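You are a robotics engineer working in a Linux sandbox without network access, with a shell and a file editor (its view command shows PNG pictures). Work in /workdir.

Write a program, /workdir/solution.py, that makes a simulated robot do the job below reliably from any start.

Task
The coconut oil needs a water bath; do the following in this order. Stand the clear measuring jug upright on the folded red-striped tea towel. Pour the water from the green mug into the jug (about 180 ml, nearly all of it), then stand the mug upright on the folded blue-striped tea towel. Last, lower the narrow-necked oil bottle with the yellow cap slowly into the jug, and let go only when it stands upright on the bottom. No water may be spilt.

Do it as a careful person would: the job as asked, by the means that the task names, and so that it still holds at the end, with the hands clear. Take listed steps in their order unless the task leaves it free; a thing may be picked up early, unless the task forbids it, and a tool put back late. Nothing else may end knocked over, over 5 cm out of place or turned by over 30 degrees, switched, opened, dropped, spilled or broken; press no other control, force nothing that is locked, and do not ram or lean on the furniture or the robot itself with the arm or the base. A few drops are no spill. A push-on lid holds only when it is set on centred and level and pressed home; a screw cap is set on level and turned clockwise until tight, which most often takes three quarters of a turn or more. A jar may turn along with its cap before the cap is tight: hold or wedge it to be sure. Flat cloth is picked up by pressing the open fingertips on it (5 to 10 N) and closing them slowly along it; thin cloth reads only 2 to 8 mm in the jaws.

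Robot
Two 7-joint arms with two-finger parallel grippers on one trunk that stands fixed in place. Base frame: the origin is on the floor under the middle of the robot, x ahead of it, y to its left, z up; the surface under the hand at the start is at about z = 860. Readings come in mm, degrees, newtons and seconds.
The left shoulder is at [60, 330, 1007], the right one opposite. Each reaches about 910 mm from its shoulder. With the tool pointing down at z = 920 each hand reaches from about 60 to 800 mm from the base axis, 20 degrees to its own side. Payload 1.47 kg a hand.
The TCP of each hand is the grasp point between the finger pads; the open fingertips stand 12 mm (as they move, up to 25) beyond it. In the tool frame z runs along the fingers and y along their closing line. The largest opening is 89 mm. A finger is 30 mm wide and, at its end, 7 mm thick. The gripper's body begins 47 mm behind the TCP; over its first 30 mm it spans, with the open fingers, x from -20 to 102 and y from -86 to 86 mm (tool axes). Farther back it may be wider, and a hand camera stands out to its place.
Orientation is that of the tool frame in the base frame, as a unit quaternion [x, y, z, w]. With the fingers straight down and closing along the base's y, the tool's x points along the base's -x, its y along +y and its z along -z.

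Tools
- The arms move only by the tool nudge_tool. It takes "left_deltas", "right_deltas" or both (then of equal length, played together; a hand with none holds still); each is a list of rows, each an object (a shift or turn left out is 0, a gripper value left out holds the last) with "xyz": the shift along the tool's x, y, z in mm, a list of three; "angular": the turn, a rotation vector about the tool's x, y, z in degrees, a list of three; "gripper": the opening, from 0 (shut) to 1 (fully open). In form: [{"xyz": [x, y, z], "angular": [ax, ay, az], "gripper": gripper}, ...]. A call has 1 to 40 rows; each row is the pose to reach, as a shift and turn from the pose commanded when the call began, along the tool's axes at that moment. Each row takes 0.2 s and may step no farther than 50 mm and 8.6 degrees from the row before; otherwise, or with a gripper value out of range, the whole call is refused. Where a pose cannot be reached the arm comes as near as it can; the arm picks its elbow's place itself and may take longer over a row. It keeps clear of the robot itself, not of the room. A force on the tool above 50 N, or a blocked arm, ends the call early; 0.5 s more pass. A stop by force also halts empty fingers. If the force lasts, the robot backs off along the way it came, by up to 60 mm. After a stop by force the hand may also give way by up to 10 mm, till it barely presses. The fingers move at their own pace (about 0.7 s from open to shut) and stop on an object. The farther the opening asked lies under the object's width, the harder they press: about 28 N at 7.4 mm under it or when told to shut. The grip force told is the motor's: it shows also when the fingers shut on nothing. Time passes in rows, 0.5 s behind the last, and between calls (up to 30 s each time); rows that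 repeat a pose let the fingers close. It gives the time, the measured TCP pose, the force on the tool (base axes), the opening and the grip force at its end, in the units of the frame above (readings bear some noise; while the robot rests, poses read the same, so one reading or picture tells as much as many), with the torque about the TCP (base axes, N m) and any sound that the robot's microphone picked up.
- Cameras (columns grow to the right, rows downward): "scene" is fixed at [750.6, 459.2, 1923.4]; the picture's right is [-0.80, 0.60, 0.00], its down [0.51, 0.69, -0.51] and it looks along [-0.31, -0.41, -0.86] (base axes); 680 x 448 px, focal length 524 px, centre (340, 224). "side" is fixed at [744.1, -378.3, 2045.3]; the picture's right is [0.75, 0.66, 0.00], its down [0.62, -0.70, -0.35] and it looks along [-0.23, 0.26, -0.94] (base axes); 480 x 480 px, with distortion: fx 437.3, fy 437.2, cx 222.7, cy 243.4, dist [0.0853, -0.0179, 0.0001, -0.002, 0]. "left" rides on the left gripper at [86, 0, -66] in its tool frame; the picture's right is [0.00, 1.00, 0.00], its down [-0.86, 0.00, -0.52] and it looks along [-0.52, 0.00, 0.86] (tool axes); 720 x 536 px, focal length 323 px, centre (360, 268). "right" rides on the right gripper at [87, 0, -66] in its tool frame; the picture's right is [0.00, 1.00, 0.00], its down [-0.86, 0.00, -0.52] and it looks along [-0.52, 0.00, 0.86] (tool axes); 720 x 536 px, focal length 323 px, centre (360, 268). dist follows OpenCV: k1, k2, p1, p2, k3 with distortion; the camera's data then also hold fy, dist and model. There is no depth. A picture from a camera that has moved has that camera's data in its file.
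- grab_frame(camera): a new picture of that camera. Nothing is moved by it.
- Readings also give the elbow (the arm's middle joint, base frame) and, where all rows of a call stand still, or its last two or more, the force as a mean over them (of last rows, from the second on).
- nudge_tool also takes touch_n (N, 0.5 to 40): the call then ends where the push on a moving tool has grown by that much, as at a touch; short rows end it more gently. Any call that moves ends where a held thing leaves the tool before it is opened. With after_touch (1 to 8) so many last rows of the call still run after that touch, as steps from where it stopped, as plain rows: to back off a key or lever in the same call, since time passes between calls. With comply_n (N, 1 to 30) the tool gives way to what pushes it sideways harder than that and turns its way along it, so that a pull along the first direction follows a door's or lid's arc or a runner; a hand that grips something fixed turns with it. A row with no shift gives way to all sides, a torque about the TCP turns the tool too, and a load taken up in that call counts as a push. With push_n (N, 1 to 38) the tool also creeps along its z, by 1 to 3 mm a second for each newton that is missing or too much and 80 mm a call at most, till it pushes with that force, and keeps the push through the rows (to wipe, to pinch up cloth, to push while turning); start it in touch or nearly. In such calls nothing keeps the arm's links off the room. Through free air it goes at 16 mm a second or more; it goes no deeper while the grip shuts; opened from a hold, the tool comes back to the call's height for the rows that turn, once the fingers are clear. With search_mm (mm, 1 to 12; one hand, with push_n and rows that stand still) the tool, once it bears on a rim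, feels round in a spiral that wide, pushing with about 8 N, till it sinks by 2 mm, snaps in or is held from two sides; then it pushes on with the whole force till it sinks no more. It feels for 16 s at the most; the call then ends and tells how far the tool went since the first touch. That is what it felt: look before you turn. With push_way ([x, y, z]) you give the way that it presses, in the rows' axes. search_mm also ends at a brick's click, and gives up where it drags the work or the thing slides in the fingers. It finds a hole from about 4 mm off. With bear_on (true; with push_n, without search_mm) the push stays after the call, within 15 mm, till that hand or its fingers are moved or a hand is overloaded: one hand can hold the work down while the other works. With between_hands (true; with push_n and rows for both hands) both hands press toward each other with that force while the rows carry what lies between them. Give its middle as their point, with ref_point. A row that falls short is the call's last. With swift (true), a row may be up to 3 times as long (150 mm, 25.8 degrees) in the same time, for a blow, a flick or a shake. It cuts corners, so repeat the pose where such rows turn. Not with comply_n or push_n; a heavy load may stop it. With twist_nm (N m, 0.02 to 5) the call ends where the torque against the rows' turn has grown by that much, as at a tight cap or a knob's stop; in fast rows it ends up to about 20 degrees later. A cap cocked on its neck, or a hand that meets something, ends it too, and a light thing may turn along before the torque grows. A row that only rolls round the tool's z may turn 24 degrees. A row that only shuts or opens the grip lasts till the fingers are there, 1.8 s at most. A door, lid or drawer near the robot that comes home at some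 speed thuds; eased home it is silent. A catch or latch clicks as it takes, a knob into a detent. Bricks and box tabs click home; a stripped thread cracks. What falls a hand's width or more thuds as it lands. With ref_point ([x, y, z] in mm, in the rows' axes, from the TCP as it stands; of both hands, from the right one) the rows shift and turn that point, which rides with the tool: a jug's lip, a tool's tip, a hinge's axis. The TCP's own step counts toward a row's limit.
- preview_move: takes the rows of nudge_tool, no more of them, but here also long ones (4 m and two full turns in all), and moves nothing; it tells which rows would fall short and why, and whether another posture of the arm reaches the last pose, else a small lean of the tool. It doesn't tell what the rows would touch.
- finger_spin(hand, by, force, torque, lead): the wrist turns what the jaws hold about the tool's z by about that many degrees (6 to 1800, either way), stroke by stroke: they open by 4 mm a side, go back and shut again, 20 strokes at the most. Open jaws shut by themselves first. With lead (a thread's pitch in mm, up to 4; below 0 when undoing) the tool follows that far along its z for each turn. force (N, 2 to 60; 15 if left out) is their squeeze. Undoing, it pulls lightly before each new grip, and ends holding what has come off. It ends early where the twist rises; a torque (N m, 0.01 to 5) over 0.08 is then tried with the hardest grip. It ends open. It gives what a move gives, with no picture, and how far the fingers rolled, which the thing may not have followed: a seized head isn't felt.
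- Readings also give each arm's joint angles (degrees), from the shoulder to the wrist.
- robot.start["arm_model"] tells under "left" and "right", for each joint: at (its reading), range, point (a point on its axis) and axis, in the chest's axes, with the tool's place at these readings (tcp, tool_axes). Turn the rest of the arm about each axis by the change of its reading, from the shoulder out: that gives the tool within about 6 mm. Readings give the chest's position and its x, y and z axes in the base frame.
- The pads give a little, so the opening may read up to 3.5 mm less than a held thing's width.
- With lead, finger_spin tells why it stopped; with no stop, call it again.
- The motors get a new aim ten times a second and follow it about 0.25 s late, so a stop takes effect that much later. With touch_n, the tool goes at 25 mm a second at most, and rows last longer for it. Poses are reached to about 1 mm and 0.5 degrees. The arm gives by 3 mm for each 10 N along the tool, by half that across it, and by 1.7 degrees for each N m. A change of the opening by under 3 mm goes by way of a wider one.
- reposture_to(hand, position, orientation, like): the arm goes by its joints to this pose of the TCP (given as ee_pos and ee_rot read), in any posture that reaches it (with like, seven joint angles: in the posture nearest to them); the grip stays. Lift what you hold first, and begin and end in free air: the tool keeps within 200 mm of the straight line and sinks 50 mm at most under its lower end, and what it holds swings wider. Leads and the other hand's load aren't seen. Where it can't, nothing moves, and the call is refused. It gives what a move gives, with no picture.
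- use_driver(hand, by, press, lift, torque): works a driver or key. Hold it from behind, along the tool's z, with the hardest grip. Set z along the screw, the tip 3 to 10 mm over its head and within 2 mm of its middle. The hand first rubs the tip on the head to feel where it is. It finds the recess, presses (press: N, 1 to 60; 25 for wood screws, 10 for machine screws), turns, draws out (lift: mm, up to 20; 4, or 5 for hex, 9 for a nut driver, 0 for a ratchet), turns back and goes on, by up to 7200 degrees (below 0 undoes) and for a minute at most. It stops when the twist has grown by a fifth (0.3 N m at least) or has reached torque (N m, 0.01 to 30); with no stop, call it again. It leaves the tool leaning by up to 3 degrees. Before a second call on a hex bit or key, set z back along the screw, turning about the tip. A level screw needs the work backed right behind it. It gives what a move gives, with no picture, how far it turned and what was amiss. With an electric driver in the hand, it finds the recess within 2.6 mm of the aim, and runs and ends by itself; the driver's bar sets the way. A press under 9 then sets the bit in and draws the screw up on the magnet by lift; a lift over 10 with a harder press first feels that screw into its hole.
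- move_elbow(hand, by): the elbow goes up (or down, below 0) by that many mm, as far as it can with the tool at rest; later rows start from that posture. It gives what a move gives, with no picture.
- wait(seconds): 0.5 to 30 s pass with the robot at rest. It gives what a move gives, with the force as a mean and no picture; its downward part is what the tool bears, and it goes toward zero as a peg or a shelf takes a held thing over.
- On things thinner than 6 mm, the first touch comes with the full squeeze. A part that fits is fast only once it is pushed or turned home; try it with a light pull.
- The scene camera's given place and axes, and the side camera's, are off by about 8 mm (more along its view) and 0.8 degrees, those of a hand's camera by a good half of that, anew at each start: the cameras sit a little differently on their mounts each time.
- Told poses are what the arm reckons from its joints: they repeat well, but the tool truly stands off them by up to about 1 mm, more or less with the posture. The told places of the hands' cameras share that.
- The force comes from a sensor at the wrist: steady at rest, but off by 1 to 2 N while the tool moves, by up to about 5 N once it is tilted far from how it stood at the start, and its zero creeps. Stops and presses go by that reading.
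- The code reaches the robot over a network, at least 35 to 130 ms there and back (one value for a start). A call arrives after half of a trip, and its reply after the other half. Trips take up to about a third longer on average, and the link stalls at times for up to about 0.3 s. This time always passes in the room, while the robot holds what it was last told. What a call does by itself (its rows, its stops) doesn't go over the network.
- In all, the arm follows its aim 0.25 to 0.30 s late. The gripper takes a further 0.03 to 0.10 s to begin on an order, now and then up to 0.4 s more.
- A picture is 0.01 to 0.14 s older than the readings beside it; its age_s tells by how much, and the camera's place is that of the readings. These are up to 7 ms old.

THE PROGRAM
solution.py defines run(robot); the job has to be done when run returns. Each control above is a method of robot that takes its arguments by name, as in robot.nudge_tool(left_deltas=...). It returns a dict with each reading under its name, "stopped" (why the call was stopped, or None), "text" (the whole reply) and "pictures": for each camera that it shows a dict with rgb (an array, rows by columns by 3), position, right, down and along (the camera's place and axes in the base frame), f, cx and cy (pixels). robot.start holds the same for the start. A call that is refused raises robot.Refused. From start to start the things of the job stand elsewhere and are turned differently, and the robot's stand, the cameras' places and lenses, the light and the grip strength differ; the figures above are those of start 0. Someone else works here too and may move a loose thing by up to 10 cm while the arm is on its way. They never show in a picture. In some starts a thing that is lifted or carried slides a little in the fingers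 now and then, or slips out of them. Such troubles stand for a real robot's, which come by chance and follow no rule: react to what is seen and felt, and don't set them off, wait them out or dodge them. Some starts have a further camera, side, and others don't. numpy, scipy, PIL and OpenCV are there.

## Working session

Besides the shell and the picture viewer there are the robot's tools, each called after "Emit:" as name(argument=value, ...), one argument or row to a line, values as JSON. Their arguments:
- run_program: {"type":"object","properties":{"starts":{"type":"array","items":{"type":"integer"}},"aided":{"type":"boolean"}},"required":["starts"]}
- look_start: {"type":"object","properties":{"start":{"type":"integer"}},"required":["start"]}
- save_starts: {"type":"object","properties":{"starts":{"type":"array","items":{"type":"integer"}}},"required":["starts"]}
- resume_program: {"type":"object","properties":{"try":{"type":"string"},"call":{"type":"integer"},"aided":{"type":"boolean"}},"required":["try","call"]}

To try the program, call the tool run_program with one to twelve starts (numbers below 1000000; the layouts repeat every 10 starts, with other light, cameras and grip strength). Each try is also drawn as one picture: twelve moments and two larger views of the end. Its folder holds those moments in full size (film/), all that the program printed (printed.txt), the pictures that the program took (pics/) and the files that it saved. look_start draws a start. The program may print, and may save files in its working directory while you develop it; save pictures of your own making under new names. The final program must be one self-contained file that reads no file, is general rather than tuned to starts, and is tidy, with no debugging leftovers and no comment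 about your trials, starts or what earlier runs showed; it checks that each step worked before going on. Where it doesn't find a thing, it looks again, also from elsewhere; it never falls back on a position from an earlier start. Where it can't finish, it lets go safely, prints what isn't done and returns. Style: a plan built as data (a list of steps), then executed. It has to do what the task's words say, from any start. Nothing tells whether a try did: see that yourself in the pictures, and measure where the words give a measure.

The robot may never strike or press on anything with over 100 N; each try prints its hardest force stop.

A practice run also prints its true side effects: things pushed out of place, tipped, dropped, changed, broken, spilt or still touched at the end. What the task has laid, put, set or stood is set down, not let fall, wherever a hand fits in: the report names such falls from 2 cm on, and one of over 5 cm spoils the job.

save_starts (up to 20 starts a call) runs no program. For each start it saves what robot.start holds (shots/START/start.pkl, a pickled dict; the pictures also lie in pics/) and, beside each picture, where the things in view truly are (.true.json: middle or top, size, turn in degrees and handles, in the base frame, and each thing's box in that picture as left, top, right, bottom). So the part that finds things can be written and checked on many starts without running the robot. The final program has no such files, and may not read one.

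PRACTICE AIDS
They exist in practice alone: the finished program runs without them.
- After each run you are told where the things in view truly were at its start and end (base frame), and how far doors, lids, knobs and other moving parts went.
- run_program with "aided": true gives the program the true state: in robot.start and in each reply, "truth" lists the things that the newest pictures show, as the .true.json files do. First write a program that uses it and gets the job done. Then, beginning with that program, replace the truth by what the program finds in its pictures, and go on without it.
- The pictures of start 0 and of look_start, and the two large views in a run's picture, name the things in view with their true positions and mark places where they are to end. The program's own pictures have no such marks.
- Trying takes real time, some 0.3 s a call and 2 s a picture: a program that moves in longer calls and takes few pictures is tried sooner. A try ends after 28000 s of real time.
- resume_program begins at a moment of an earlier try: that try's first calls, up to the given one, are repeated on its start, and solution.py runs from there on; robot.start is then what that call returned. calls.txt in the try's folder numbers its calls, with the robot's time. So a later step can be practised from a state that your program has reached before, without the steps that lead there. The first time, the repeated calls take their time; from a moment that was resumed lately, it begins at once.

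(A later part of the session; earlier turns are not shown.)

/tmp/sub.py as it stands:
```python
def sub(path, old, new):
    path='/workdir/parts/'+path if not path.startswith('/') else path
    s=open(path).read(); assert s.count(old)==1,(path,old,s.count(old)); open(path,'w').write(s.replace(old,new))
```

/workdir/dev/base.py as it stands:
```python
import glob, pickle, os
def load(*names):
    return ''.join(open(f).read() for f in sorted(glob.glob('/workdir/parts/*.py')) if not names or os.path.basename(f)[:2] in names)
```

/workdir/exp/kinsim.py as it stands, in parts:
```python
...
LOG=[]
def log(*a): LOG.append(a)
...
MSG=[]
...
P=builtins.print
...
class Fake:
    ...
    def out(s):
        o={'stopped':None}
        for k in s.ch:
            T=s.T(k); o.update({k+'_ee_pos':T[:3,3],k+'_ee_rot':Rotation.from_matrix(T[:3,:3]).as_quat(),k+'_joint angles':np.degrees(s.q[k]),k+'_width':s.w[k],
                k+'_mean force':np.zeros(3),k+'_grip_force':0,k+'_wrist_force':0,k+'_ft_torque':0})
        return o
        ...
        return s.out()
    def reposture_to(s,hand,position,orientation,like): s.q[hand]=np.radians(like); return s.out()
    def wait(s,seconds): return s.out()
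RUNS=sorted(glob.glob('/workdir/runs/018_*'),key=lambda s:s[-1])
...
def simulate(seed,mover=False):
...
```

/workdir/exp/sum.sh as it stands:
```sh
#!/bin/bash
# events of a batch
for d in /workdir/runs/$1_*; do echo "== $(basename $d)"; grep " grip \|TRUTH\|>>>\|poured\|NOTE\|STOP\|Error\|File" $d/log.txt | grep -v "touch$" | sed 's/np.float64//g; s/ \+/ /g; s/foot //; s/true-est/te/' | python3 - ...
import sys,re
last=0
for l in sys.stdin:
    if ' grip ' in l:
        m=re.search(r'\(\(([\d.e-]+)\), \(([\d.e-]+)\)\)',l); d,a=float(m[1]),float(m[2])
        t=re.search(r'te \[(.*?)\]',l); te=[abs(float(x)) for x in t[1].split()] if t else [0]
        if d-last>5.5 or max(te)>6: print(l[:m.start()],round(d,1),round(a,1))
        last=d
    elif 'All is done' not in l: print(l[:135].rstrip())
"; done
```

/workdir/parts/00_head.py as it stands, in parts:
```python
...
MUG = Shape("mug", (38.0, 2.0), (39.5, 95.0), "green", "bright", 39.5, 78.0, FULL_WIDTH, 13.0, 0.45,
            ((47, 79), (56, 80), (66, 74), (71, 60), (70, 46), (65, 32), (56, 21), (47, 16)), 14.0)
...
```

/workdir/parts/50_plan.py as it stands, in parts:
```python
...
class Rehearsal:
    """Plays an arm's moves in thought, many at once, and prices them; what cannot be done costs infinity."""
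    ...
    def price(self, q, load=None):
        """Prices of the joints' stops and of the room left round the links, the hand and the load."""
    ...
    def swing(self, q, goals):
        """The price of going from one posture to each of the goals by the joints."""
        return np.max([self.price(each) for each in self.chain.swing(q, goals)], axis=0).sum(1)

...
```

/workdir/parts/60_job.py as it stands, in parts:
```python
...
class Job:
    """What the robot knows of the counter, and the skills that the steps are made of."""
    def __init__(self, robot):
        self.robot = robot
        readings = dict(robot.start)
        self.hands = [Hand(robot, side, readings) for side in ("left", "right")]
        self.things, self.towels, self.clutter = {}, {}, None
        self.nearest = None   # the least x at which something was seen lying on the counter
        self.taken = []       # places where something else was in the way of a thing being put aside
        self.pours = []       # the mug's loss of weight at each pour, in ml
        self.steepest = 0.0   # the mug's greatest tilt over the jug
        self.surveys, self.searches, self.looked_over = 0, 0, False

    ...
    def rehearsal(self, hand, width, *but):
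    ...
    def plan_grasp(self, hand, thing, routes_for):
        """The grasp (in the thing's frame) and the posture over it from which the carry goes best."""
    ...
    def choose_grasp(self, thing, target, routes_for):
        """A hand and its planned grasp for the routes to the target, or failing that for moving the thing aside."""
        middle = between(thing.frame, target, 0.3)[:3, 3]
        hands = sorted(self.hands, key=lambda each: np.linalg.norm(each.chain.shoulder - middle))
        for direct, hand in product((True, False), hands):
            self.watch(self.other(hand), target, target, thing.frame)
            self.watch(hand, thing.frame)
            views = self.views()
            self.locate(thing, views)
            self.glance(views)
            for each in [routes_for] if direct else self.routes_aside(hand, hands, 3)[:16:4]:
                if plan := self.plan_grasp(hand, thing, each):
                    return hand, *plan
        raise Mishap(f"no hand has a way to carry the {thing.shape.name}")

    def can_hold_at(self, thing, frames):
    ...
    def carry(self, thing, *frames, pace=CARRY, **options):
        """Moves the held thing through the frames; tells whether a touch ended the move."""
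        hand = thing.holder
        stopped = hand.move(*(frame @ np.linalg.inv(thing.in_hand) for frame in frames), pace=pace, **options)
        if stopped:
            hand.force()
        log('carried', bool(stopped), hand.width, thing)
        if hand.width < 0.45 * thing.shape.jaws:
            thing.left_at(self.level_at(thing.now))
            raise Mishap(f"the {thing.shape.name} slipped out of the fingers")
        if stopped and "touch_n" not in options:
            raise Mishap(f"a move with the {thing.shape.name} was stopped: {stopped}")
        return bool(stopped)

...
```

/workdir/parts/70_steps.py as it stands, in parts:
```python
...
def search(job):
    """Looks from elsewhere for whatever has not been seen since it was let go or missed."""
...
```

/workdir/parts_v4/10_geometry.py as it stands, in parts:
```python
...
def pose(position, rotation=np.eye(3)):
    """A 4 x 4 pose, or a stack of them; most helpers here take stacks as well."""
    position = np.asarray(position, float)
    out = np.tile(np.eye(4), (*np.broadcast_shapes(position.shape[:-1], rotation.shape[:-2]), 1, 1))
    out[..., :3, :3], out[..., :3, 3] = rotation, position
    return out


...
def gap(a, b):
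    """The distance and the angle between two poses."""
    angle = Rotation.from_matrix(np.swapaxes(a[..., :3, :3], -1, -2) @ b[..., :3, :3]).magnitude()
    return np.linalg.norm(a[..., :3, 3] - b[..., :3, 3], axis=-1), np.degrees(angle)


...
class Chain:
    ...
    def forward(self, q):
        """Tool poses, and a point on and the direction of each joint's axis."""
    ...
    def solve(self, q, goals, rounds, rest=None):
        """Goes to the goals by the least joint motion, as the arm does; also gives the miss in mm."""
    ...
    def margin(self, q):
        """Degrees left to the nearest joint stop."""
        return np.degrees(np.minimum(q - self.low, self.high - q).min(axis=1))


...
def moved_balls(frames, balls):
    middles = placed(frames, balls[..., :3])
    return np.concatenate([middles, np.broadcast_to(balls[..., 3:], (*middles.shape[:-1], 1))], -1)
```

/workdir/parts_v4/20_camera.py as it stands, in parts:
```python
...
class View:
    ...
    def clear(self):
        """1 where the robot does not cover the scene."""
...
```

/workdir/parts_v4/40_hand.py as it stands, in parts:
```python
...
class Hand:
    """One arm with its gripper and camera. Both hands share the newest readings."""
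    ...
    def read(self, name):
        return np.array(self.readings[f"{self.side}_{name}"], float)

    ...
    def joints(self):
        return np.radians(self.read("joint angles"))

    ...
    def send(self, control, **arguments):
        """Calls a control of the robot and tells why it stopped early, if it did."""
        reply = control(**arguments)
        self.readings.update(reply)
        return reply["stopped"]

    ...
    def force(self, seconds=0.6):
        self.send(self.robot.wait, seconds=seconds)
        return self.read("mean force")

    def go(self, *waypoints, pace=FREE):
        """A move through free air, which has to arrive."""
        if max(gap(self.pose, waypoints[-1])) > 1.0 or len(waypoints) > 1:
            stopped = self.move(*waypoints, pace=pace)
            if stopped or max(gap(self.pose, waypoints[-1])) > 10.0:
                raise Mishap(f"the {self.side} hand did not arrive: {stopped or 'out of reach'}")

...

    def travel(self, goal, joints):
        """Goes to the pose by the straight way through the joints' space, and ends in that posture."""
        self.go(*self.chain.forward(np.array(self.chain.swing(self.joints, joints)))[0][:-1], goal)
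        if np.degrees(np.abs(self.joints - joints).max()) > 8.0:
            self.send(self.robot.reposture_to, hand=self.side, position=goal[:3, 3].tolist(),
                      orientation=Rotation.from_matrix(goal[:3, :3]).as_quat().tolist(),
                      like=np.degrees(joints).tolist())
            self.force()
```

```bash
cd /workdir && export OMP_NUM_THREADS=1 OPENBLAS_NUM_THREADS=1; cat > /tmp/t.py <<'EOF'
import sys; sys.argv=['x']; exec(open('/workdir/exp/kinsim.py').read().split("if __name__")[0])
_sw=Rehearsal.swing; N=[0]
def sw(s,q,goals):
    r=_sw(s,q,goals)
    if not np.isfinite(r.min()) and N[0]<3 and len(goals)==80:
        N[0]+=1; P(np.degrees(q),np.degrees(goals[0])); P(np.array([np.isinf(s.price(e)).sum(0) for e in s.chain.swing(q,goals)]).T)
    return r
Rehearsal.swing=sw
_c=Job.carry
def c(job,th,*f,**k):
    r=_c(job,th,*f,**k)
    if th.shape is MUG: P('carry',len(f),th.holder.pose[:3,3],np.degrees(th.holder.joints))
    return r
Job.carry=c
simulate(1066)
EOF
python3 /tmp/t.py; grep -c reposture runs/01[89]*/calls.txt; grep -l move_elbow runs/*/calls.txt
```

```text
carry 1 [ 510. -416.  980.] [-20.  23.   0.  85.  15. 103.  26.]
carry 4 [ 464. -286. 1126.] [ -9.  17.  10.  70.  11. 126.  25.]
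carry 2 [ 411. -135. 1126.] [  1.   9.  16.  83.  20. 116.  42.]
carry 1 [ 411. -135. 1122.] [  1.   9.  16.  84.  20. 116.  42.]
carry 3 [ 417. -137. 1126.] [  4. -11.  19. 101.   7.  93.  43.]
carry 1 [ 417. -137. 1126.] [  4. -11.  19. 101.   7.  93.  43.]
carry 5 [ 383. -125. 1092.] [ -4. -62.  54. 154. -30.  37.  85.]
carry 7 [ 411. -135. 1147.] [  2.  10.  15.  78.  21. 120.  44.]
carry 3 [ 464. -286.  980.] [ -8.  15.   8.  96.  10. 101.  20.]
carry 5 [430. 105. 980.] [24. 36. 21. 70. 18. 92. 61.]
carry 1 [430. 105. 980.] [24. 36. 21. 70. 18. 92. 61.]
carry 1 [430. 105. 933.] [23. 38. 21. 76. 18. 86. 58.]
[ -0.  81.  44.  -3.  65. 145. -11.] [ -29.   -6.   -2.   93.   63.  119. -102.]
[[ 7  0  0  0  0  0  0  0  0  0  0  0]
 [80 79 45  4  0  0  0  0  0  0  0  0]
 [ 6  6  0  0  0  0  0  0  0  0  0  0]
 [ 0  0  0  0  0  0  0  0  0  0  0  0]]
[ -1.  79.  44.  -0.  66. 144. -11.] [ -29.   -6.   -2.   93.   63.  119. -102.]
[[ 1  0  0  0  0  0  0  0  0  0  0  0]
 [80 74 29  1  0  0  0  0  0  0  0  0]
 [ 6  4  0  0  0  0  0  0  0  0  0  0]
 [ 0  0  0  0  0  0  0  0  0  0  0  0]]
[-13.  67.  66.  23.  47. 135. -13.] [ -29.   -6.   -2.   93.   63.  119. -102.]
[[ 0  0  0  0  0  0  0  0  0  0  0  0]
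 [80 30  1  0  0  0  0  0  0  0  0  0]
 [ 0  0  0  0  0  0  0  0  0  0  0  0]
 [ 0  0  0  0  0  0  0  0  0  0  0  0]]
runs/018_start10/calls.txt:13
runs/018_start12/calls.txt:16
runs/018_start13/calls.txt:15
runs/018_start14/calls.txt:14
runs/018_start21/calls.txt:14
runs/018_start25/calls.txt:16
runs/018_start26/calls.txt:17
runs/018_start27/calls.txt:13
runs/018_start28/calls.txt:13
runs/018_start29/calls.txt:15
runs/019_start30/calls.txt:25
runs/019_start31/calls.txt:27
runs/019_start32/calls.txt:22
runs/019_start33/calls.txt:25
runs/019_start34/calls.txt:36
runs/019_start35/calls.txt:31
runs/019_start36/calls.txt:14
runs/019_start37/calls.txt:8
runs/019_start38/calls.txt:24
runs/019_start39/calls.txt:16
```

```bash
cd /workdir && export OMP_NUM_THREADS=1 OPENBLAS_NUM_THREADS=1; cat > /tmp/t.py <<'EOF'
import sys; sys.argv=['x']; exec(open('/workdir/exp/kinsim.py').read().split("if __name__")[0])
_t=Hand.travel
class Done(Exception): pass
def t(h,goal,j):
    q0=h.joints
    try: _t(h,goal,j)
    except Mishap:
        P('from',np.degrees(q0),'to',np.degrees(j),'got',np.degrees(h.joints))
        Q=np.array(h.chain.swing(q0,j)); T=h.chain.forward(Q)[0]; q=q0[None]
        for x,y in zip(T,Q):
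            q,m=h.chain.solve(q,x[None],30); P(x[:3,3],np.degrees(y),np.degrees(q[0]),m)
        raise Done
Hand.travel=t
for s in (1066,1070,107):
    try: simulate(s,s%2)
    except Done: pass
EOF
python3 /tmp/t.py;  awk '/BAD/ || /{/' /tmp/k3.txt | cut -c1-250; wc -l /tmp/k3.txt
```

```text
from [ 30.  51.  26.  23.  15. 122.  75.] to [ -41.  -33.   -6.  126.   73.  120. -100.] got [ -0.  81.  44.  -3.  65. 145. -11.]
[ 440.   66. 1139.] [ 24.  44.  23.  31.  20. 121.  61.] [ 28.  53.  22.  14.  20. 129.  64.] [0.]
[ 448.   25. 1159.] [ 18.  37.  20.  40.  25. 121.  46.] [ 25.  56.  24.   5.  21. 136.  55.] [0.]
[ 451.  -17. 1177.] [ 12.  30.  18.  49.  29. 121.  32.] [ 22.  59.  27.  -4.  23. 141.  47.] [0.]
[ 450.  -58. 1193.] [  6.  23.  15.  57.  34. 121.  17.] [ 19.  62.  30. -14.  26. 146.  41.] [0.]
[ 445.  -99. 1208.] [  0.  16.  12.  66.  39. 121.   2.] [ 16.  65.  34. -23.  29. 150.  36.] [0.]
[ 437. -137. 1221.] [ -6.   9.  10.  75.  44. 121. -12.] [ 14.  67.  38. -32.  32. 153.  31.] [0.]
[ 426. -172. 1234.] [-12.   2.   7.  83.  49. 121. -27.] [ 13.  69.  42. -42.  36. 155.  26.] [0.]
[ 412. -205. 1245.] [-18.  -5.   4.  92.  54. 121. -42.] [ 11.  70.  45. -51.  39. 156.  20.] [0.]
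[ 396. -233. 1255.] [-24. -12.   2. 100.  58. 121. -56.] [ 10.  71.  48. -60.  42. 156.  12.] [0.]
[ 378. -259. 1265.] [-30. -19.  -1. 109.  63. 120. -71.] [  8.  72.  49. -69.  45. 155.   4.] [0.]
[ 360. -281. 1273.] [-36. -26.  -4. 118.  68. 120. -86.] [  7.  73.  50. -78.  48. 153.  -6.] [0.]
[ 340. -300. 1280.] [ -41.  -33.   -6.  126.   73.  120. -100.] [  5.  74.  50. -87.  51. 150. -17.] [0.]
from [-17.  67. 121.  70. -37. 113. 119.] to [ -65.   -4.   -2.   99.   68.  139. -110.] got [-64. 115. 175. 103. -44. 108. -10.]
[ 389.  -23. 1150.] [-21.  61. 111.  73. -28. 116. 100.] [-16.  70. 121.  71. -38. 121. 108.] [0.]
[ 386.  -54. 1121.] [-25.  55. 101.  75. -19. 118.  81.] [-16.  74. 121.  73. -37. 127.  98.] [0.]
[ 387.  -90. 1099.] [-29.  49.  91.  77. -11. 120.  62.] [-18.  80. 122.  74. -35. 132.  90.] [0.]
[ 389. -129. 1087.] [-33.  43.  80.  80.  -2. 122.  43.] [-22.  87. 124.  76. -32. 135.  84.] [0.]
[ 393. -168. 1083.] [-37.  37.  70.  82.   7. 124.  24.] [-27.  95. 128.  79. -28. 135.  79.] [0.]
[ 397. -208. 1089.] [-41.  31.  60.  85.  16. 126.   5.] [-33. 102. 133.  83. -26. 134.  74.] [0.]
[ 401. -248. 1102.] [-45.  26.  49.  87.  24. 128. -14.] [-38. 109. 140.  86. -27. 130.  66.] [0.]
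[ 405. -290. 1122.] [-49.  20.  39.  89.  33. 131. -34.] [-43. 115. 148.  90. -29. 126.  57.] [0.]
[ 404. -335. 1151.] [-53.  14.  29.  92.  42. 133. -53.] [-46. 119. 158.  94. -33. 122.  45.] [0.]
[ 396. -382. 1187.] [-57.   8.  19.  94.  51. 135. -72.] [-49. 120. 168.  97. -38. 119.  30.] [0.]
[ 376. -428. 1230.] [-61.   2.   8.  96.  59. 137. -91.] [-52. 118. 178. 100. -44. 116.  14.] [0.]
[ 340. -470. 1280.] [ -65.   -4.   -2.   99.   68.  139. -110.] [-54. 114. 188. 102. -50. 114.  -4.] [0.]
from [-19.  69. 111.  71. -45.  95. 127.] to [ -59.  -11.   -3.   97.   59.  133. -109.] got [-63. 105. 175. 100. -46. 116.  -7.]
[ 497.    3. 1081.] [-22.  63. 101.  73. -37.  99. 108.] [-20.  71. 110.  72. -47. 104. 113.] [0.]
[ 488.  -38. 1053.] [-26.  56.  92.  75. -28. 102.  88.] [-21.  73. 110.  73. -47. 112.  99.] [0.]
[ 480.  -86. 1034.] [-29.  49.  82.  78. -19. 105.  68.] [-25.  76. 111.  74. -46. 119.  87.] [0.]
[ 473. -136. 1025.] [-32.  43.  73.  80. -11. 108.  49.] [-29.  80. 113.  76. -45. 125.  77.] [0.]
[ 465. -186. 1028.] [-35.  36.  63.  82.  -2. 111.  29.] [-35.  84. 116.  77. -42. 129.  69.] [0.]
[ 455. -232. 1040.] [-39.  29.  54.  84.   7. 114.   9.] [-42.  89. 121.  80. -39. 132.  61.] [0.]
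[ 445. -275. 1062.] [-42.  22.  44.  86.  15. 117. -11.] [-48.  95. 127.  83. -36. 132.  54.] [0.]
[ 434. -314. 1092.] [-45.  16.  35.  88.  24. 121. -30.] [-53. 100. 135.  86. -35. 130.  46.] [0.]
[ 421. -350. 1129.] [-49.   9.  26.  91.  33. 124. -50.] [-58. 104. 145.  90. -36. 127.  37.] [0.]
[ 403. -383. 1173.] [-52.   2.  16.  93.  41. 127. -70.] [-60. 107. 155.  93. -38. 123.  25.] [0.]
[ 377. -412. 1224.] [-55.  -4.   7.  95.  50. 130. -89.] [-61. 107. 166.  97. -42. 120.  10.] [0.]
[ 340. -435. 1280.] [ -59.  -11.   -3.   97.   59.  133. -109.] [-62. 105. 177. 100. -46. 117.  -6.] [0.]
1009 OK  mug [ 367. -523.] 169 red [ 441. -118.] lj:0.8 rm:7.5 lm:0.4 rb:inf lb:inf rb:-2.1 lb:inf {'ug: there is no way for the bottle to the jug': 1} 13s
1034 OK  mug [ 547. -441.] -13 red [ 360. -113.] lj:0.4 rm:9.3 lm:0.5 rb:inf lb:inf rb:-1.9 lb:inf {'ug: there is no way for the bottle to the jug': 1} 13s
1035 BAD mug [ 463. -583.] -16 red [447. -49.] lj:0.4 rm:6.2 rm:inf rm:11.7 rm:inf rm:11.7 rm:inf {'blue towel: there is no way to the blue towel': 8} 24s
1066 BAD mug [ 510. -416.] -46 red [ 360. -116.] lj:0.4 rm:6.2 {': the right hand did not arrive: out of reach': 1, 'is missing: the right hand has no free way up': 8} 7s
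1070 OK  mug [ 457. -462.] 97 red [ 361. -155.] lj:0.5 rm:5.9 lm:1.5 rb:7.1 {': the right hand did not arrive: out of reach': 1} 9s
1072 BAD mug [ 493. -401.] -162 red [441. -56.] lj:0.3 rm:6.0 rm:inf rm:10.1 rm:inf rm:10.1 rm:inf {'blue towel: there is no way to the blue towel': 8} 27s
104 /tmp/k3.txt
```

```bash
cd /workdir && export OMP_NUM_THREADS=1 OPENBLAS_NUM_THREADS=1; pkill -f kinsim.py; python3 - <<'EOF'
exec(open('/tmp/sub.py').read())
s=open('/workdir/parts/40_hand.py').read()
i=s.index('    def travel(')
s=s[:i]+'''    def reposture(self, goal, joints):
        self.send(self.robot.reposture_to, hand=self.side, position=goal[:3, 3].tolist(),
                  orientation=Rotation.from_matrix(goal[:3, :3]).as_quat().tolist(), like=np.degrees(joints).tolist())
        self.force()

    def travel(self, goal, joints):
        """Goes to the pose by the straight way through the joints' space, and ends in that posture.

        Rows lead only the tool; wherever the elbow would stray from that way, the arm is set right by its joints.
        """
        postures = np.array(self.chain.swing(self.joints, joints))
        q, ahead = self.joints[None], []
        for tool, posture in zip([*self.chain.forward(postures[:-1])[0], goal], postures):
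            q, _ = self.chain.solve(q, tool[None], 3)
            if np.degrees(np.abs(q - posture).max()) > 35.0 or self.chain.margin(q)[0] < 6.0:
                self.go(*ahead)
                self.reposture(tool, posture)
                q, ahead = self.joints[None], []
            else:
                ahead.append(tool)
        self.go(*ahead)
        if np.degrees(np.abs(self.joints - joints).max()) > 8.0:
            self.reposture(goal, joints)
'''
open('/workdir/parts/40_hand.py','w').write(s)
sub('40_hand.py','if max(gap(self.pose, waypoints[-1])) > 1.0 or len(waypoints) > 1:','if any(max(gap(self.pose, each)) > 1.0 for each in waypoints):')
sub('60_job.py','''                if plan := self.plan_grasp(hand, thing, each):
                    return hand, *plan
''','''                if plan := self.plan_grasp(hand, thing, each):
                    self.shunned += [] if direct else [thing.frame[:3, 3]]
                    return hand, *plan
''')
s=open('/workdir/parts/60_job.py').read()
s=s.replace('self.taken = []       # places where something else was in the way of a thing being put aside','self.shunned = []     # places that have proved unfit for putting a thing aside').replace('self.taken','self.shunned')
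open('/workdir/parts/60_job.py','w').write(s)
sub('/workdir/exp/kinsim.py',"like): s.q[hand]=np.radians(like); return s.out()","like): HOPS.append(np.abs(np.degrees(s.q[hand])-like).max()); s.q[hand]=np.radians(like); return s.out()")
sub('/workdir/exp/kinsim.py',"LOG=[]\n","LOG=[]; HOPS=[]\n")
EOF
cat > /tmp/t.py <<'EOF'
import sys; sys.argv=['x']; exec(open('/workdir/exp/kinsim.py').read().split("if __name__")[0])
for s in (0,3,5,8,1066,1070,107,1035,1072):
    HOPS.clear(); L,t=simulate(s,s%2 and s>9); P(s,round(t),np.array(HOPS),MSG)
EOF
python3 /tmp/t.py
```

```text
0 145 [21. 34. 29. 36. 37. 21. 36. 36. 27. 11. 38. 17. 10. 38. 14. 36. 14. 32. 33. 39. 32. 33. 38.] ['All is done.']
3 150 [29. 18. 37. 20. 31. 18. 29. 39. 44. 42. 24. 12. 40. 10. 40. 10. 35. 27. 37. 38. 24. 38. 33.] ['All is done.']
5 148 [12. 22. 36. 24. 34. 27. 37. 28. 33. 34. 33. 11. 10. 19. 38. 30. 33. 26. 37. 37. 24. 36.  9.] ['All is done.']
8 153 [ 8. 28. 34. 18. 33. 20. 37. 21. 37. 38. 42. 42. 25. 14. 42. 24. 35. 35. 34. 29. 25. 40. 36. 10. 20.] ['All is done.']
1066 146 [10. 34. 19. 38. 26. 40. 16. 34. 36. 36. 18. 32. 26. 15. 36. 31. 35. 20. 37. 39. 18. 36. 33.] ['All is done.']
1070 153 [21. 39. 19. 36. 24. 37. 24. 30. 39. 18. 37. 26. 33. 26. 27. 39. 41. 34. 10.] ['All is done.']
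107 146 [ 9. 24. 38. 17. 31. 17. 38. 35. 25. 12. 39. 36. 28. 28. 33. 37. 33. 38. 37. 30. 36. 39. 18. 39. 25.] ['All is done.']
1035 186 [12. 22. 38. 23. 36. 24. 37. 24. 36. 35. 35. 26. 37. 10. 16. 16. 16. 14. 36. 34. 13. 10. 36. 23. 34. 33. 26. 35. 14. 42. 34.  9. 33.  9.] ['stand the mug on the blue towel: there is no way to the blue towel', 'All is done.']
1072 176 [10. 13. 38. 23. 31. 22. 37. 37. 27. 16. 18. 18. 42. 14. 42. 27. 38. 14. 33. 26. 36. 11. 42. 35. 10. 38. 33.] ['stand the mug on the blue towel: there is no way to the blue towel', 'All is done.']
```

```bash
cd /workdir && export OMP_NUM_THREADS=1 OPENBLAS_NUM_THREADS=1; python3 - <<'EOF'
exec(open('/tmp/sub.py').read())
sub('40_hand.py','''        self.send(self.robot.reposture_to, hand=self.side, position=goal[:3, 3].tolist(),
                  orientation=Rotation.from_matrix(goal[:3, :3]).as_quat().tolist(), like=np.degrees(joints).tolist())
        self.force()
''','''        """Goes to a pose near by, in that posture if the arm will."""
        try:
            self.send(self.robot.reposture_to, hand=self.side, position=goal[:3, 3].tolist(),
                      orientation=Rotation.from_matrix(goal[:3, :3]).as_quat().tolist(),
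                      like=np.degrees(joints).tolist())
            self.force()
        except self.robot.Refused:
            log('REFUSED', goal, np.degrees(joints))
            self.go(goal)
''')
sub('/workdir/exp/sum.sh','NOTE\\|','NOTE\\|REFUSED\\|')
EOF
(python3 exp/kinsim.py 1100 1160 > /tmp/k1.txt &  python3 exp/kinsim.py 1160 1220 > /tmp/k2.txt; wait); cat /tmp/k1.txt /tmp/k2.txt | awk '/BAD/ || /{/' | cut -c1-260; cat /tmp/k1.txt /tmp/k2.txt | wc -l
```

```text
1104 OK  mug [ 333. -530.] -49 red [ 443. -134.] rj:0.3 rm:5.5 lm:0.4 rb:inf lb:inf rb:-4.0 lb:inf {'ug: there is no way for the bottle to the jug': 1} 14s
1110 OK  mug [ 505. -380.] -100 red [ 373. -186.] lj:0.5 rm:5.6 rm:inf rm:4.5 lm:0.4 rb:6.5 {'blue towel: there is no way to the blue towel': 1} 12s
1141 OK  mug [ 534. -480.] -76 red [ 397. -113.] lj:0.8 rm:5.7 rm:inf rm:6.4 lm:0.5 rb:3.9 {'blue towel: there is no way to the blue towel': 1} 9s
1151 OK  mug [ 513. -599.] 173 red [ 397. -182.] lj:0.4 rm:5.8 rm:inf rm:4.9 lm:0.4 rb:5.7 {'blue towel: there is no way to the blue towel': 1} 11s
1174 OK  mug [ 442. -461.] 20 red [391. -80.] lj:0.4 rm:5.6 lm:5.9 rb:inf lb:inf rb:inf rb:6.3 {'ug: there is no way for the bottle to the jug': 1} 13s
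1187 BAD mug [ 546. -432.] 18 red [391. -62.] lj:0.4 rm:11.3 {'lue towel: there is no free place for the mug': 8, '916266120049), np.float64(56.41450469394049))': 1} 14s
1199 OK  mug [ 532. -474.] 110 red [ 361. -103.] lj:0.4 rm:6.2 rb:inf lb:inf rb:-2.9 lb:inf rb:2.5 {'ug: there is no way for the bottle to the jug': 1} 11s
120
```

```bash
cd /workdir && export OMP_NUM_THREADS=1 OPENBLAS_NUM_THREADS=1; cat > /tmp/t.py <<'EOF'
import sys; sys.argv=['x']; exec(open('/workdir/exp/kinsim.py').read().split("if __name__")[0])
_c=Job.carry
def c(job,th,*f,**k):
    r=_c(job,th,*f,**k); h=th.holder
    if th.shape is MUG: P('carry',len(f),h.pose[:3,3],np.degrees(h.joints),gap(th.now,f[-1])[0].round(),job.rehearsal(h,h.width).price(h.joints[None],moved_balls(th.in_hand[None],MUG.balls)))
    return r
Job.carry=c
for s in (1187,1110,1141):
    simulate(s,s%2); P([a for a in LOG if a[0]=='carry'][:3]); 
EOF
python3 /tmp/t.py | cut -c1-250
```

```text
carry 1 [ 546. -432.  980.] [-19.  -2.  -5. 124.  42.  54.  84.] 0.0 [[0. 0. 0. 0.]]
carry 4 [ 476. -181. 1126.] [  4.  30.  17.  52.   5. 132.  24.] 0.0 [[0. 0. 0. 0.]]
carry 2 [ 433.  -26. 1126.] [ 19.  36.  21.  44.  12. 129.  44.] 0.0 [[0. 0. 0. 1.]]
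carry 1 [ 433.  -26. 1122.] [ 19.  35.  21.  46.  12. 128.  44.] 0.0 [[0. 0. 0. 2.]]
carry 3 [ 437.  -23. 1126.] [ 9.  3. 20. 90. 20. 90. 23.] 0.0 [[0. 0. 0. 1.]]
carry 1 [ 437.  -23. 1126.] [ 9.  3. 20. 90. 20. 90. 23.] 0.0 [[0. 0. 0. 1.]]
carry 5 [ 410.  -46. 1106.] [ 27. -36.   2. 153. 114.  36. -85.] 0.0 [[0. 0. 0. 0.]]
carry 7 [ 433.  -27. 1146.] [ 23.  47.  23.  21.  11. 141.  50.] 1.0 [[1. 0. 0. 0.]]
carry 3 [ 457. -166.  889.] [ 19.  90.  12.  -3.   1. 161.  23.] 96.0 [[inf inf inf  2.]]
carry 1 [ 384. -169.  775.] [ 22. 109.  11.  -3.   2. 166.  22.] 130.0 [[inf inf inf  0.]]
carry 1 [ 402. -171.  815.] [ 19. 105.   8.  -3.  11. 168.  28.] 113.0 [[inf inf inf  1.]]
[('carry', np.float64(0.29518303283516406), (0, 0), np.float64(907.0)), ('carry', np.float64(10.64211758170481), (np.float64(70.0), 220, 40.0), np.float64(907.0)), ('carry', np.float64(inf), (0, -135), np.float64(907.0))]
carry 1 [ 505. -380.  980.] [-23.  -0.   1. 119.  36.  73.  63.] 0.0 [[0. 0. 0. 0.]]
carry 4 [ 477. -352. 1126.] [-23. -10.   0. 107.  34.  91.  76.] 0.0 [[0. 0. 0. 0.]]
carry 2 [ 363. -240. 1126.] [-20. -38.   6. 131.  39.  91.  85.] 0.0 [[0. 0. 0. 1.]]
carry 1 [ 363. -240. 1122.] [-20. -38.   7. 131.  39.  90.  84.] 0.0 [[0. 0. 0. 2.]]
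carry 3 [ 362. -245. 1126.] [-22. -36.  22. 120.  18.  93.  97.] 0.0 [[0. 0. 0. 1.]]
carry 1 [ 362. -245. 1126.] [-22. -36.  22. 120.  18.  93.  97.] 0.0 [[0. 0. 0. 1.]]
carry 5 [ 368. -210. 1092.] [-71. -27. 107. 104. -30. 117. 124.] 0.0 [[0. 0. 0. 0.]]
carry 7 [ 363. -240. 1147.] [-84.  86. 141. 127. -38.  92. 162.] 0.0 [[4. 0. 0. 0.]]
carry 3 [ 477. -352.  980.] [-90. 102. 118. 124. -59.  94. 140.] 0.0 [[3. 0. 0. 0.]]
carry 5 [ 373. -420.  980.] [-74.  91. 119. 105. -46. 140.  66.] 0.0 [[0. 0. 0. 0.]]
carry 1 [ 373. -420.  980.] [-74.  91. 119. 105. -46. 140.  66.] 0.0 [[0. 0. 0. 0.]]
carry 1 [ 373. -420.  933.] [-76.  96. 116. 109. -52. 138.  64.] 0.0 [[1. 0. 0. 0.]]
carry 1 [ 373. -420.  980.] [-14.   2.  -0. 113.  -2. 100.  -4.] 0.0 [[0. 0. 0. 0.]]
carry 5 [ 373.   35. 1120.] [ 18.  23.  25.  67.  19. 113.  57.] 0.0 [[0. 0. 0. 0.]]
carry 1 [ 373.   35. 1120.] [ 18.  23.  25.  67.  19. 113.  57.] 0.0 [[0. 0. 0. 0.]]
carry 1 [373.  35. 933.] [17. 24. 24. 96. 17. 85. 46.] 0.0 [[0. 0. 0. 0.]]
carry 1 [373.  35. 980.] [ 33.  18.   2.  92.  14. 101.  24.] 0.0 [[0. 0. 0. 0.]]
carry 5 [389. 373. 980.] [ 13.   2. -15. 113.  -7.  99. -11.] 0.0 [[0. 0. 0. 0.]]
carry 1 [389. 373. 980.] [ 13.   2. -15. 113.  -7.  99. -11.] 0.0 [[0. 0. 0. 0.]]
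carry 1 [389. 373. 950.] [ 13.   4. -15. 116.  -6.  95. -11.] 0.0 [[0. 0. 0. 0.]]
[('carry', np.float64(0.3443227032352234), (0, 0), np.float64(907.0)), ('carry', np.float64(5.505394856279251), (np.float64(180.0), 80, 26.0), np.float64(907.0)), ('carry', np.float64(inf), (0, -135), np.float64(907.0))]
carry 1 [ 534. -480.  980.] [-29.  24.  -1.  86.  25.  96.  43.] 0.0 [[0. 0. 0. 0.]]
carry 4 [ 476. -312. 1126.] [-19.   6.   6.  87.  26. 111.  51.] 0.0 [[0. 0. 0. 0.]]
carry 2 [ 424. -161. 1126.] [-11.  -8.  15. 103.  33. 100.  65.] 0.0 [[0. 0. 0. 1.]]
carry 1 [ 424. -161. 1122.] [-11.  -8.  15. 104.  33.  99.  64.] 0.0 [[0. 0. 0. 2.]]
carry 3 [ 427. -166. 1126.] [ -8. -15.  24. 105.  11.  90.  75.] 0.0 [[0. 0. 0. 1.]]
carry 1 [ 427. -166. 1126.] [ -8. -15.  24. 105.  11.  90.  75.] 0.0 [[0. 0. 0. 1.]]
carry 5 [ 409. -135. 1092.] [-14.  13.  83. 114. -65. 119. 133.] 0.0 [[0. 0. 0. 0.]]
carry 7 [ 424. -161. 1147.] [-58.  73. 125. 100. -31. 101. 126.] 0.0 [[0. 0. 0. 0.]]
carry 3 [ 476. -312.  980.] [-73.  91. 115. 106. -48. 107. 107.] 0.0 [[0. 0. 0. 0.]]
carry 5 [ 397. -315.  980.] [-84.  96. 118. 122. -44. 107. 112.] 0.0 [[1. 0. 0. 0.]]
carry 1 [ 397. -315.  980.] [-84.  96. 118. 122. -44. 107. 112.] 0.0 [[1. 0. 0. 0.]]
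carry 1 [ 397. -315.  933.] [-87. 101. 113. 126. -49. 106. 110.] 0.0 [[2. 0. 0. 0.]]
carry 1 [ 397. -315.  975.] [-11. -14.   0. 130.  19.  81.  44.] 0.0 [[0. 0. 0. 0.]]
carry 5 [ 397.  105. 1115.] [ 27.  32.  27.  53.   9. 108.  69.] 0.0 [[0. 0. 0. 0.]]
carry 1 [ 397.  105. 1115.] [ 27.  32.  27.  53.   9. 108.  69.] 0.0 [[0. 0. 0. 0.]]
carry 1 [397. 105. 928.] [24. 29. 25. 88. 10. 77. 59.] 0.0 [[0. 0. 0. 0.]]
carry 1 [397. 105. 966.] [ 34. -12.  -0. 130.  -0.  62.  19.] 0.0 [[0. 0. 0. 0.]]
carry 5 [585. 416. 966.] [ 12.  13. -24. 102.   6.  66. -28.] 0.0 [[0. 0. 0. 0.]]
carry 1 [585. 416. 966.] [ 12.  13. -24. 102.   6.  66. -28.] 0.0 [[0. 0. 0. 0.]]
carry 1 [585. 416. 936.] [ 12.  15. -24. 105.   7.  61. -29.] 0.0 [[0. 0. 0. 0.]]
[('carry', np.float64(0.6755352461961932), (0, -45), np.float64(907.0)), ('carry', np.float64(5.44725632564493), (np.float64(180.0), 120, 26.0), np.float64(907.0)), ('carry', np.float64(inf), (0, -135), np.float64(907.0000000000002))]
```

```bash
cd /workdir && export OMP_NUM_THREADS=1 OPENBLAS_NUM_THREADS=1; cat > /tmp/t.py <<'EOF'
import sys; sys.argv=['x']; exec(open('/workdir/exp/kinsim.py').read().split("if __name__")[0])
import re
_c=Job.carry; E=[]
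def c(job,th,*f,**k):
    r=_c(job,th,*f,**k); h=th.holder
    if th.shape is MUG and h.side=='right': E.append((h.chain.forward(h.joints[None])[1][0,3].round(),np.degrees(h.joints).round()))
    return r
Job.carry=c
for s,run_ in enumerate(RUNS):
    V=pickle.load(open(run_+'/dev.pkl','rb'))['views']; txt=open(run_+'/log.txt').read(); n=int(re.search(r'v(\d+)\] poured',txt).group(1))
    b=[i for i in range(n) if V[i]['side']=='left'][-1]; a=[i for i in range(n,len(V)) if V[i]['side']=='left'][0]
    E.clear(); simulate(s)
    P(s,'real elbow at 30',V[b]['balls'][4,:3],'after',V[a]['balls'][4,:3],V[a]['things']['mug'][1],'| sim',E[4][0],E[6][1],E[8][0],E[8][1])
EOF
python3 /tmp/t.py | cut -c1-250
```

```text
0 real elbow at 30 [ -14. -277. 1291.] after [ -10. -278. 1292.] None | sim [ -39. -253. 1277.] [-75. -30. 108. 102. -29. 115. 121.] [  64. -627.  992.] [-98.  97. 116. 125. -53.  92. 134.]
1 real elbow at 30 [ 104. -319. 1301.] after [ -24. -261. 1284.] None | sim [  86. -316. 1303.] [-12.  -5.  60. 121. -63.  95. 122.] [ 138. -365. 1292.] [-29.   7.   8. 108.  20.  93.  35.]
2 real elbow at 30 [  81. -319. 1304.] after [ -30. -259. 1282.] None | sim [  78. -317. 1304.] [-13. -40.  53. 142. -51.  55. 105.] [ 166. -361. 1284.] [-17.  12.   3. 101.  14.  99.  23.]
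3 real elbow at 30 [  70. -313. 1304.] after [ -34. -265. 1282.] None | sim [  69. -309. 1304.] [-30. -22.  71. 126. -52.  81. 115.] [ 126. -361. 1295.] [-32.   4.   9. 111.  20.  93.  33.]
4 real elbow at 30 [  36. -308. 1303.] after [ -30. -259. 1282.] None | sim [  37. -306. 1303.] [ 12.  18.  64. 105. -65. 125. 135.] [  65. -323. 1304.] [-19. -10.   9. 127.  28.  87.  42.]
5 real elbow at 30 [  69. -311. 1304.] after [ -30. -260. 1282.] None | sim [  95. -313. 1302.] [-14. -30.  59. 134. -54.  64. 111.] [ 192. -367. 1271.] [-20.  17.  11.  94.  15.  99.  30.]
6 real elbow at 30 [  55. -320. 1305.] after [ -29. -261. 1283.] None | sim [  57. -320. 1305.] [  1.  -6.  51. 123. -60.  98. 123.] [ 102. -347. 1301.] [-15.  -1.  -6. 118.  21.  92.  34.]
7 real elbow at 30 [  -6. -282. 1293.] after [  48. -311. 1304.] None | sim [  -5. -294. 1295.] [-19.  19.  81. 110. -60. 131. 142.] [ 138. -616.  979.] [-84. 101. 120. 111. -54. 108. 120.]
8 real elbow at 30 [  60. -311. 1304.] after [  48. -311. 1304.] None | sim [  57. -308. 1304.] [ -9. -67.  56. 156. -21.  31.  78.] [ 127. -337. 1297.] [-16.   3.  14. 112.   9.  99.  16.]
9 real elbow at 30 [ 120. -309. 1298.] after [ -33. -260. 1281.] None | sim [ 123. -308. 1297.] [ 14.  -6.  43. 124. -68.  85. 120.] [ 183. -350. 1277.] [-12.  15.   7.  98.  18.  97.  33.]
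```

```bash
cd /workdir && python3 - <<'EOF'
exec(open('/tmp/sub.py').read())
sub('60_job.py',"log('carried', bool(stopped), hand.width, thing)","log('carried', bool(stopped), hand.width, thing, 'J', np.degrees(hand.joints).round())")
EOF
./build.sh
```

```text
1573 solution.py
```

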